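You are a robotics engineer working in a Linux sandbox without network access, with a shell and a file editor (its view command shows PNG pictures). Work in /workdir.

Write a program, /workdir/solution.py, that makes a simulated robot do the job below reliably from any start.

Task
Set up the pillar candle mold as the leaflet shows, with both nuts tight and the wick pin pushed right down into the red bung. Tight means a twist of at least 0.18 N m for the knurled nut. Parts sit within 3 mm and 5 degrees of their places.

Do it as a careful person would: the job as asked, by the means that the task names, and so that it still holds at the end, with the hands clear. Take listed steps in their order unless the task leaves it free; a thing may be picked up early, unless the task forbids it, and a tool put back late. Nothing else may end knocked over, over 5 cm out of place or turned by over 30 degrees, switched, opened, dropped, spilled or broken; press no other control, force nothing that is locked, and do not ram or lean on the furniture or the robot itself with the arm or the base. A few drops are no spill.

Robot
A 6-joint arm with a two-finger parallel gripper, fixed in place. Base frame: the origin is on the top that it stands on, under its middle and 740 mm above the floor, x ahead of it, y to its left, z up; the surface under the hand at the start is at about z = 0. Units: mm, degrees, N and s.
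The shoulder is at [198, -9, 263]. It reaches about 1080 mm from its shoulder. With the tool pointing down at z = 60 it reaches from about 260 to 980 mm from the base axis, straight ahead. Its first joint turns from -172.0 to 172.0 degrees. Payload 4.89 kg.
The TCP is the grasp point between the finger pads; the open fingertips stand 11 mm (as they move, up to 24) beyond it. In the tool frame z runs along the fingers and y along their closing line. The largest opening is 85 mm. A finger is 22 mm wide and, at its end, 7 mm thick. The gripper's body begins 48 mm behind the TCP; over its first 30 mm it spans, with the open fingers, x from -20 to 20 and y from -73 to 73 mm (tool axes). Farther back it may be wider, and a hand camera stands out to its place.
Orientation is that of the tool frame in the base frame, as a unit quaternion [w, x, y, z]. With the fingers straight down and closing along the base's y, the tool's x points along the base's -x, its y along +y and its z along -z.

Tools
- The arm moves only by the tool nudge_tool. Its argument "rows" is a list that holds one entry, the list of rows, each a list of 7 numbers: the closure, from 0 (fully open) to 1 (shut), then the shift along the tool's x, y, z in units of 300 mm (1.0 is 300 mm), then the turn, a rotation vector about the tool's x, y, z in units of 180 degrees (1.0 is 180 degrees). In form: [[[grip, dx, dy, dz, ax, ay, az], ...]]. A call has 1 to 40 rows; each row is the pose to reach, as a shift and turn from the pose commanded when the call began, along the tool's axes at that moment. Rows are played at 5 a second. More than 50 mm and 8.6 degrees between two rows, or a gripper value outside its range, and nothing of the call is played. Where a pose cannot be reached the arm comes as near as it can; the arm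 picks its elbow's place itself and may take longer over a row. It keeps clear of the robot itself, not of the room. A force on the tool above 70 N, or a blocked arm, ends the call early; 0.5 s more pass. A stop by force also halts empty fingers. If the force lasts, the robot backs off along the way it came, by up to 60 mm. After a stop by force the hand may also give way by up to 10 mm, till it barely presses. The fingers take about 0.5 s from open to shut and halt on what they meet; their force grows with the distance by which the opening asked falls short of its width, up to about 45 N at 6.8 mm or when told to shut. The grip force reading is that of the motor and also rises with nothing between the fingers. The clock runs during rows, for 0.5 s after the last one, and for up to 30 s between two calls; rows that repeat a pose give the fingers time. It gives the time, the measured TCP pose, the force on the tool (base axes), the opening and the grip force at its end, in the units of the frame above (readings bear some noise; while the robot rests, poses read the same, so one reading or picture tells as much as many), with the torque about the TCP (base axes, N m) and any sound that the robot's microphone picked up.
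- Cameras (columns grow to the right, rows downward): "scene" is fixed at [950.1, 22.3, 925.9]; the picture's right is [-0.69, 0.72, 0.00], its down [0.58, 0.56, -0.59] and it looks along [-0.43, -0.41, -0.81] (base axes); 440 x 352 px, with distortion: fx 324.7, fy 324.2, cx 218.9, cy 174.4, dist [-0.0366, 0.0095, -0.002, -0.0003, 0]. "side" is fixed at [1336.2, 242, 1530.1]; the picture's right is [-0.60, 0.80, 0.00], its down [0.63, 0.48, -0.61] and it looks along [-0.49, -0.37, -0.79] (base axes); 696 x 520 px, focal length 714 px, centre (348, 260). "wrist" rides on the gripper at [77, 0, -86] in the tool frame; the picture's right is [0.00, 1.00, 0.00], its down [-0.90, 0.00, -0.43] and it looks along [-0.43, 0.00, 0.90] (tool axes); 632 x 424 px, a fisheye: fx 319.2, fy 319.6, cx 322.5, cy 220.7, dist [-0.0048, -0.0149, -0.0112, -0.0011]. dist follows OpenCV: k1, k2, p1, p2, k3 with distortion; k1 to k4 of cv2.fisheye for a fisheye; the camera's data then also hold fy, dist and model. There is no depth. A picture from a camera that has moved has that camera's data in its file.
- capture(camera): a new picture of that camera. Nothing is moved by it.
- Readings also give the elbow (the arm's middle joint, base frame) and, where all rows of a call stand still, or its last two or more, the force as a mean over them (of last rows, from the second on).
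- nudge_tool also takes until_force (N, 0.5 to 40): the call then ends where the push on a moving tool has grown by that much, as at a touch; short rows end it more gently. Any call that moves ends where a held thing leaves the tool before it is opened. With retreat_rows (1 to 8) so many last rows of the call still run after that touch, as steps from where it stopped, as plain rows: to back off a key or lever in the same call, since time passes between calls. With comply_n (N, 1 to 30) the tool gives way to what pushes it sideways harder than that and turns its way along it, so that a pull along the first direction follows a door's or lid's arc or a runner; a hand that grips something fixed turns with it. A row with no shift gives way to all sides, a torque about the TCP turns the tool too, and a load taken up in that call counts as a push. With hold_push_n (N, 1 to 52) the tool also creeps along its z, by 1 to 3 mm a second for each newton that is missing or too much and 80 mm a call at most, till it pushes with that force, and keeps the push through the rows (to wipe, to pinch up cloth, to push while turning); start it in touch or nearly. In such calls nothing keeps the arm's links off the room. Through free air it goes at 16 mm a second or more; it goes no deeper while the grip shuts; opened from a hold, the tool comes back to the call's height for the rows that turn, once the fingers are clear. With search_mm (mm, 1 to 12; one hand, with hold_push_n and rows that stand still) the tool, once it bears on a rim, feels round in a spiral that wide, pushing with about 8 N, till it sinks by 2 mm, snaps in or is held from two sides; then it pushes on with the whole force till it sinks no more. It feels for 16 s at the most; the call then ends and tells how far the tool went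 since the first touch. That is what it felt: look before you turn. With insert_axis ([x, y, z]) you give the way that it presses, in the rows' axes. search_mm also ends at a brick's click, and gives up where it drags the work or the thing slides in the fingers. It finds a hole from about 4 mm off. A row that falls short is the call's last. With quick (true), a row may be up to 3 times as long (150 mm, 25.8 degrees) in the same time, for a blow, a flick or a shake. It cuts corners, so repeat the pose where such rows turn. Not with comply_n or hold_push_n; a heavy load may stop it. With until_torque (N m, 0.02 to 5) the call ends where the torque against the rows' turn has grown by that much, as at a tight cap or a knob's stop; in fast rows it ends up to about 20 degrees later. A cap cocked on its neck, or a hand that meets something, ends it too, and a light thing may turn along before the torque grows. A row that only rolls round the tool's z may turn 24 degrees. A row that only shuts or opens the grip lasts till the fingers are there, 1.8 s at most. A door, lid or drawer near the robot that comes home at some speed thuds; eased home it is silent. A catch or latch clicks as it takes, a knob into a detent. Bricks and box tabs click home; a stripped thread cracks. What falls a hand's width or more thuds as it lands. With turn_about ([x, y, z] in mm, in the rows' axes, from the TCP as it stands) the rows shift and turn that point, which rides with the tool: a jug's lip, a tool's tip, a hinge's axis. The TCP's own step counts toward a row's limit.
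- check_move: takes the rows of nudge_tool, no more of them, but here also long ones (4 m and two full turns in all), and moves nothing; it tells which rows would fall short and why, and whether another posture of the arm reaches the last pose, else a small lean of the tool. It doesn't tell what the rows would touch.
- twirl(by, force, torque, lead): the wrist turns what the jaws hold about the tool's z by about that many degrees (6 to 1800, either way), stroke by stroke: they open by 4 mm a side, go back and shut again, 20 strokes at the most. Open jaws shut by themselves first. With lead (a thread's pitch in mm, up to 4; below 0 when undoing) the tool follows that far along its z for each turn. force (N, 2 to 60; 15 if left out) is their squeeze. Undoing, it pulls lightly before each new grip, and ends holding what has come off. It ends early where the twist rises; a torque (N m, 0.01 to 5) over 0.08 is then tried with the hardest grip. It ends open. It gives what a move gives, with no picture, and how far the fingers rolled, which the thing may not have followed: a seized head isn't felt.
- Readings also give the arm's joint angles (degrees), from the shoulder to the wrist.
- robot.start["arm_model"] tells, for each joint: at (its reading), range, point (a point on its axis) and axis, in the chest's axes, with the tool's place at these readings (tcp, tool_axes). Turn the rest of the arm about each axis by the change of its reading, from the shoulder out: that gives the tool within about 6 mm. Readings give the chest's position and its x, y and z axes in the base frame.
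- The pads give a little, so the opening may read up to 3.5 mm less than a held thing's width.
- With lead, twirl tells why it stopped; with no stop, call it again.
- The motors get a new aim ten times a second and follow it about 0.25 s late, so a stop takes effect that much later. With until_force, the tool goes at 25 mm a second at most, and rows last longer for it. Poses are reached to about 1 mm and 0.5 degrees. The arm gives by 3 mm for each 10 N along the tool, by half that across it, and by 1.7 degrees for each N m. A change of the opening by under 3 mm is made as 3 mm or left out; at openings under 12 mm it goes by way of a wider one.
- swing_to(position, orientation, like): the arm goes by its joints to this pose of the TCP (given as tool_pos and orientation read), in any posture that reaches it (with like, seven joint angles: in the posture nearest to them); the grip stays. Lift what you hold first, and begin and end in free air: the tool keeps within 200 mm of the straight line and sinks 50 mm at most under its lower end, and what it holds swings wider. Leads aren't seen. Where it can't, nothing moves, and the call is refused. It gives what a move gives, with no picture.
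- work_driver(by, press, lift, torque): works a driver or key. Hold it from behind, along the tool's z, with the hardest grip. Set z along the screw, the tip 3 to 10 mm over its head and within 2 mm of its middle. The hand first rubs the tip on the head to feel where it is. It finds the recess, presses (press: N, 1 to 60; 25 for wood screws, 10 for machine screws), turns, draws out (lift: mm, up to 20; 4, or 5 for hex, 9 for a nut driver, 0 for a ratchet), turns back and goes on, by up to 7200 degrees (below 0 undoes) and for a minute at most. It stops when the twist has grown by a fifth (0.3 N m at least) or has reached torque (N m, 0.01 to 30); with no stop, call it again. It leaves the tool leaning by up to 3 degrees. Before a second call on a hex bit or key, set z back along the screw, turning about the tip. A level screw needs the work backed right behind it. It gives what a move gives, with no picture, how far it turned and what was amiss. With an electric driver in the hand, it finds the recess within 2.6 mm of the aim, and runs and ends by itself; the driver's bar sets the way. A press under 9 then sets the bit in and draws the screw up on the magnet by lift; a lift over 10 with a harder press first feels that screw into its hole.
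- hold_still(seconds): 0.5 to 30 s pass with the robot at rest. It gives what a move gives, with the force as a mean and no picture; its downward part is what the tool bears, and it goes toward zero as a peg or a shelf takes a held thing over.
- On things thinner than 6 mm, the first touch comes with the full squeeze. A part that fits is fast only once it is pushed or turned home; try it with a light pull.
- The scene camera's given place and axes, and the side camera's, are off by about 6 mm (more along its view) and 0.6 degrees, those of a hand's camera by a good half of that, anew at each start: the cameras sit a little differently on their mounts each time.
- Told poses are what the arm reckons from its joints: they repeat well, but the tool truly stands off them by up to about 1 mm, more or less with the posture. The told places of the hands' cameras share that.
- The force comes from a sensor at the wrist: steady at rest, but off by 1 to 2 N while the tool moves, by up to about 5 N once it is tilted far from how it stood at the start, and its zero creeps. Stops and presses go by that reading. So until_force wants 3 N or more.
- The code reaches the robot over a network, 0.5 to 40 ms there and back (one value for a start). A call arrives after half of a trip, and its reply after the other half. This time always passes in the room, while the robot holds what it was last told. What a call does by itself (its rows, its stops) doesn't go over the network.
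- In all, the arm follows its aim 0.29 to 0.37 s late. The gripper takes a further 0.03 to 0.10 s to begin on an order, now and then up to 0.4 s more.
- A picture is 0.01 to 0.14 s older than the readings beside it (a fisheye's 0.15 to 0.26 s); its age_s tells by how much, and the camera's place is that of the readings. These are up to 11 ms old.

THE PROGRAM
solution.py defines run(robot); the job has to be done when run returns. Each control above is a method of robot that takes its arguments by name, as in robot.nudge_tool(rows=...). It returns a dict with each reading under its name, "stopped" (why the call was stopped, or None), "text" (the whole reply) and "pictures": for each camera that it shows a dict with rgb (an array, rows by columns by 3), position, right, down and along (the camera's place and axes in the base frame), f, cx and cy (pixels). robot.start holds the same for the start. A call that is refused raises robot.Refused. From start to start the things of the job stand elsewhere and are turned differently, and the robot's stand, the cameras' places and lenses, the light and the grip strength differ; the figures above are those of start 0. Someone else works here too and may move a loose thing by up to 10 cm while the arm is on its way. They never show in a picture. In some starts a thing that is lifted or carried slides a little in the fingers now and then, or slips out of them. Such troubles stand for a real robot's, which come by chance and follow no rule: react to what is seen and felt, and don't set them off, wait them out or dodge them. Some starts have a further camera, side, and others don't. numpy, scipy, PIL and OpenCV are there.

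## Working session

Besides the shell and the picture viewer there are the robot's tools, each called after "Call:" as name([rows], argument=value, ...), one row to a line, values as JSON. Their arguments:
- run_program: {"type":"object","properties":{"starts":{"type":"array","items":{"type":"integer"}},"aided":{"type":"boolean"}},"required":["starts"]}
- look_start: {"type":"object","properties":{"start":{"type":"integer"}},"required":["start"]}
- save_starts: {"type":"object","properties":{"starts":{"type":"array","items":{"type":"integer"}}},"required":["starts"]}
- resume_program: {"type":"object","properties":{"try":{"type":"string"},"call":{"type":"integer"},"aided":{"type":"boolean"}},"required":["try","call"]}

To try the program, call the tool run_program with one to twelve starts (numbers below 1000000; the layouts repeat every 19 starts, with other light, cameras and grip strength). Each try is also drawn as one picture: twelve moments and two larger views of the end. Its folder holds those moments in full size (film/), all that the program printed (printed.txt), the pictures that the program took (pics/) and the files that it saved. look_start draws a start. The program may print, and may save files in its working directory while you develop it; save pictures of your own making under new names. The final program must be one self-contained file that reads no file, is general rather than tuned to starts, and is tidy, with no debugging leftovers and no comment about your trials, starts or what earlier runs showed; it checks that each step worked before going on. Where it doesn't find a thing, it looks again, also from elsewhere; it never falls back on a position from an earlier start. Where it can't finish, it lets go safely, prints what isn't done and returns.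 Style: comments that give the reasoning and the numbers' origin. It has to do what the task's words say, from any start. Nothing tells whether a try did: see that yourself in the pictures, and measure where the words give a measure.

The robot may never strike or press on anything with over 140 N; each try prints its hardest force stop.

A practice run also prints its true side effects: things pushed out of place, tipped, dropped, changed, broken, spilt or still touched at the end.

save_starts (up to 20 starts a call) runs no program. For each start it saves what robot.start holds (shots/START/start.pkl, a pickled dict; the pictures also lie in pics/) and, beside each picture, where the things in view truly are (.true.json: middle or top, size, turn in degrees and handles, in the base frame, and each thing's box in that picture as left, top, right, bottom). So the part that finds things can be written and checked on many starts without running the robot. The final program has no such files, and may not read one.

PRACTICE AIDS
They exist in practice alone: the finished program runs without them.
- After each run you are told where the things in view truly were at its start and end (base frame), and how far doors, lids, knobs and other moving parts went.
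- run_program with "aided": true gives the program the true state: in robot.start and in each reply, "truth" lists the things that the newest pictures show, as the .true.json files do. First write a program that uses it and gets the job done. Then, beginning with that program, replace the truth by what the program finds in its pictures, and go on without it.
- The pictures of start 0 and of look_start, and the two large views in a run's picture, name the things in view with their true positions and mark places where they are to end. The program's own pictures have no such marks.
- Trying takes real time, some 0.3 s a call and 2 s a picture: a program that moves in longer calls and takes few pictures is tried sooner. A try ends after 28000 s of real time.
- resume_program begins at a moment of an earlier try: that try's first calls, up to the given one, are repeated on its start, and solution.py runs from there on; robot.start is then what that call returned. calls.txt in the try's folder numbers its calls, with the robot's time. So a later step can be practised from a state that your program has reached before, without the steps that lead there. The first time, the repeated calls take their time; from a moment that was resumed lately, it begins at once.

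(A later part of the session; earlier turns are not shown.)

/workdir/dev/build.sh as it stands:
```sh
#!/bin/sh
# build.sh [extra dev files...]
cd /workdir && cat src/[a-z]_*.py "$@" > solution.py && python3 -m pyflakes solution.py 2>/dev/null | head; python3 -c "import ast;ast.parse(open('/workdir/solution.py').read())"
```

View /workdir/tmp/searches.png

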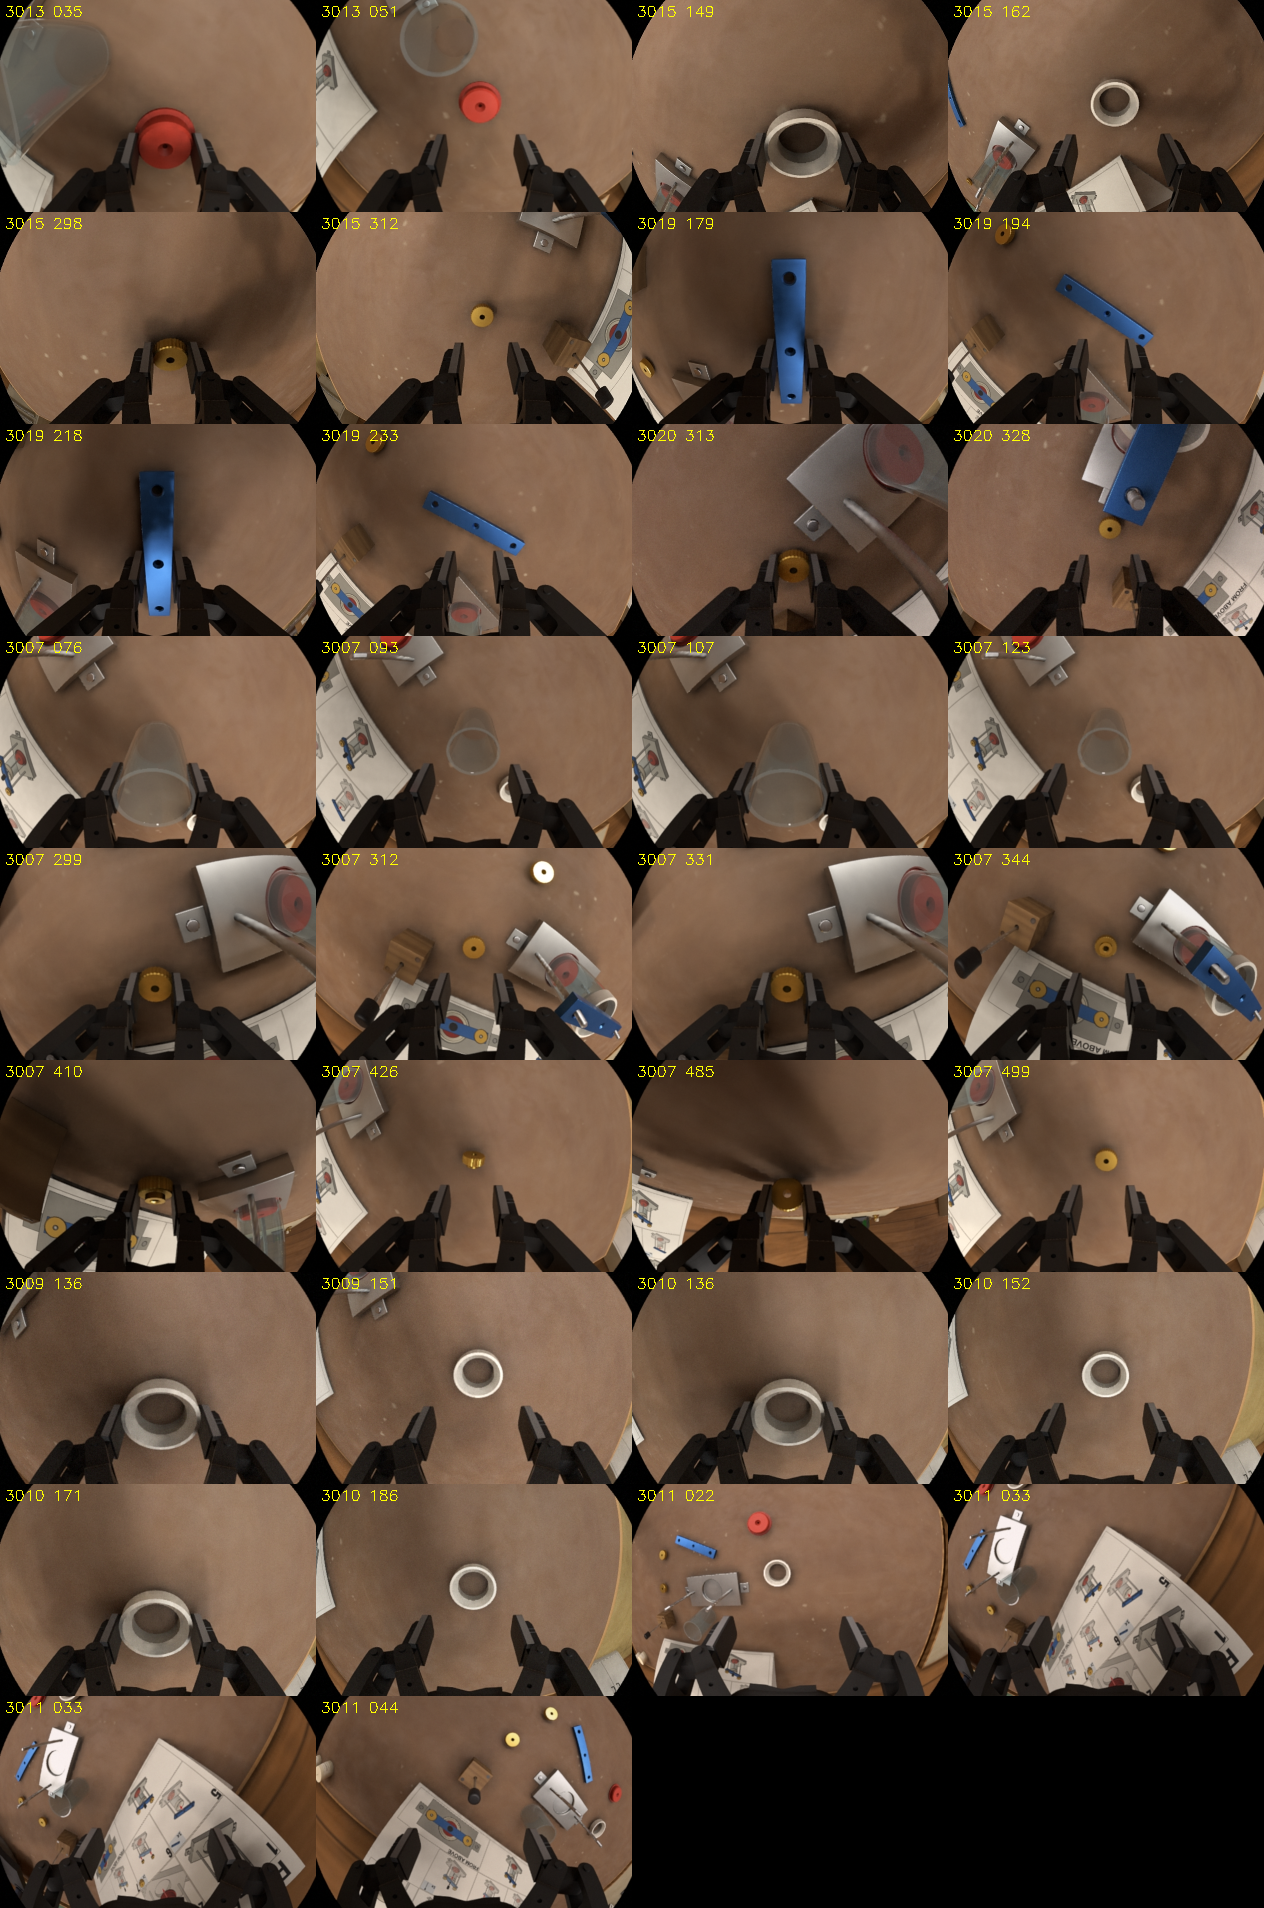

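Call:
resume_program(try="065_start3020", call=454, aided=true)

```text
start 3020: the program ran to its end; ended at 886 s after 41 calls; force stops 0; side effects: none; picture: runs/072_start3020/film.png
truly, at the start (base frame, mm): silicone bung middle [459.0, -281.0, 9.0], turned 57.0 degrees; clear mold tube middle [273.0, -75.0, 45.0], turned -69.0 degrees; pouring collar middle [530.0, -42.0, 11.0], turned 93.0 degrees; clamp bar middle [556.0, -353.0, 5.0], turned -15.0 degrees; wick pin middle [788.0, -272.0, 73.0], turned -45.0 degrees; knurled nut middle [687.0, -264.0, 8.0], turned 69.0 degrees; knurled nut middle [809.0, -377.0, 8.0], turned 157.0 degrees
truly, at the end (base frame, mm): silicone bung middle [589.0, -189.0, 17.0], turned 97.0 degrees; clear mold tube middle [589.0, -188.0, 57.0], turned -85.0 degrees; pouring collar middle [589.0, -188.0, 105.0], turned 57.0 degrees; clamp bar middle [590.0, -188.0, 121.0], turned -46.0 degrees; wick pin middle [589.0, -188.0, 81.0], turned -41.0 degrees; knurled nut middle [629.0, -228.0, 134.0], turned -20.0 degrees; knurled nut middle [550.0, -149.0, 134.0], turned 174.0 degrees; leaflet middle [859.0, -56.0, 133.0], turned -46.0 degrees
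not turned by 0.64 | 0.14:-0 0.03:-0 -0.09:-0 0.64:-0 0.53:-0 0.44:-0 0.36:-0 0.23:1 0.14:1 -0.02:-0
turns at 0.64 | 0.27:-0 0.61:4 0.64:6
```

Call:
resume_program(try="065_start51234", call=405, aided=true)

```text
start 51234: the program ran to its end; ended at 847 s after 41 calls; force stops 0; side effects: none; picture: runs/073_start51234/film.png
truly, at the start (base frame, mm): silicone bung middle [342.0, -412.0, 9.0], turned 90.0 degrees; clear mold tube middle [344.0, -228.0, 45.0], turned -28.0 degrees; pouring collar middle [590.0, -255.0, 11.0], turned 158.0 degrees; clamp bar middle [421.0, -515.0, 5.0], turned -51.0 degrees; wick pin middle [717.0, -413.0, 73.0], turned -45.0 degrees; knurled nut middle [683.0, -366.0, 8.0], turned -144.0 degrees; knurled nut middle [679.0, -574.0, 8.0], turned -9.0 degrees; leaflet middle [709.0, -113.0, 133.0], turned -43.0 degrees
truly, at the end (base frame, mm): silicone bung middle [519.0, -328.0, 17.0], turned 136.0 degrees; clear mold tube middle [519.0, -328.0, 57.0], turned -19.0 degrees; pouring collar middle [519.0, -328.0, 105.0], turned -143.0 degrees; clamp bar middle [520.0, -329.0, 121.0], turned -45.0 degrees; wick pin middle [519.0, -329.0, 80.0], turned -44.0 degrees; knurled nut middle [479.0, -290.0, 134.0], turned -117.0 degrees; knurled nut middle [559.0, -369.0, 134.0], turned -73.0 degrees; leaflet middle [709.0, -113.0, 133.0], turned -43.0 degrees
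turns at 0.51 | -0.08:-0 0.50:-0 0.51:5
not turned by 0.67 | 0.06:-0 0.07:-0 0.67:-0 0.53:-0 0.43:-0 0.32:-0 0.24:-0 0.13:-0 0.01:-0 0.41:-0
```

Call:
resume_program(try="065_start777001", call=418, aided=true)

```text
start 777001: the program ran to its end; ended at 834 s after 47 calls; force stops 0; side effects: none; picture: runs/074_start777001/film.png
truly, at the start (base frame, mm): silicone bung middle [757.0, -270.0, 9.0], turned 89.0 degrees; clear mold tube middle [968.0, -130.0, 45.0], turned -136.0 degrees; pouring collar middle [758.0, -83.0, 11.0], turned 131.0 degrees; clamp bar middle [492.0, -135.0, 5.0], turned 25.0 degrees; wick pin middle [401.0, -365.0, 73.0], turned 180.0 degrees; knurled nut middle [385.0, -284.0, 8.0], turned -23.0 degrees; knurled nut middle [453.0, -347.0, 8.0], turned 21.0 degrees; leaflet middle [505.0, -541.0, 133.0], turned 180.0 degrees
truly, at the end (base frame, mm): silicone bung middle [599.0, -283.0, 17.0], turned 63.0 degrees; clear mold tube middle [599.0, -283.0, 57.0], turned -141.0 degrees; pouring collar middle [598.0, -283.0, 105.0], turned 110.0 degrees; clamp bar middle [599.0, -284.0, 121.0], turned -1.0 degrees; wick pin middle [599.0, -284.0, 80.0], turned -160.0 degrees; knurled nut middle [544.0, -284.0, 134.0], turned -73.0 degrees; knurled nut middle [656.0, -284.0, 134.0], turned 9.0 degrees; leaflet middle [505.0, -541.0, 133.0], turned 180.0 degrees
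not turned by 0.48 | 0.15:-0 0.02:-0 -0.09:-0 0.48:-0 0.40:-0 0.34:-0 0.26:-0 0.19:-0 0.08:-0 0.01:-0
turns at 0.44 | 0.23:-0 0.13:-0 0.04:-0 -0.07:-0 0.50:1 0.44:6
```

Call:
resume_program(try="065_start90417", call=398, aided=true)

```text
start 90417: the program ran to its end; ended at 854 s after 45 calls; force stops 0; side effects: none; picture: runs/075_start90417/film.png
truly, at the start (base frame, mm): silicone bung middle [757.0, -270.0, 9.0], turned 89.0 degrees; clear mold tube middle [968.0, -130.0, 45.0], turned -136.0 degrees; pouring collar middle [758.0, -83.0, 11.0], turned 131.0 degrees; clamp bar middle [492.0, -135.0, 5.0], turned 25.0 degrees; wick pin middle [401.0, -365.0, 73.0], turned 180.0 degrees; knurled nut middle [385.0, -284.0, 8.0], turned -23.0 degrees; knurled nut middle [453.0, -347.0, 8.0], turned 21.0 degrees
truly, at the end (base frame, mm): silicone bung middle [600.0, -284.0, 17.0], turned 64.0 degrees; clear mold tube middle [600.0, -284.0, 57.0], turned -141.0 degrees; pouring collar middle [600.0, -284.0, 105.0], turned 111.0 degrees; clamp bar middle [600.0, -285.0, 121.0], turned 0.0 degrees; wick pin middle [600.0, -284.0, 80.0], turned -161.0 degrees; knurled nut middle [544.0, -284.0, 134.0], turned -74.0 degrees; knurled nut middle [656.0, -284.0, 134.0], turned 15.0 degrees; leaflet middle [505.0, -541.0, 133.0], turned 180.0 degrees
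not turned by 0.67 | 0.15:-0 0.03:-0 -0.04:-0 0.67:-0 0.49:1 0.42:1 0.32:1 0.22:1 0.08:1 0.00:1
turns at 0.52 | 0.19:-0 0.07:-0 -0.09:-0 0.48:-0 0.52:5
```

```bash
cd /workdir && dev/build.sh && cmp solution.py runs/065_start90417/solution.py && echo "final restored"
```

```text
final restored
```

```bash
cd /workdir && cmp solution.py runs/065_start90417/solution.py && cmp solution.py runs/054_start3002/solution.py && echo "identical to the version tried 22 times"; grep -nE "open\(|pickle|truth|imread|np\.load|print\(|^import|^from" solution.py; grep -niE "#.*(trial|start [0-9]|earlier run|debug|todo)" solution.py; python3 -c "import solution; print('imports, run =', callable(solution.run))"
```

```text
identical to the version tried 22 times
12:import contextlib
13:import itertools
14:from dataclasses import dataclass
15:from functools import cached_property, lru_cache, reduce
17:import cv2
18:import numpy as np
19:from scipy import ndimage
20:from scipy.spatial import ConvexHull
21:from scipy.spatial.transform import Rotation
1854:        print(f"Not done: {trouble}. Still to do: {', '.join(left)}.")
imports, run = True
```

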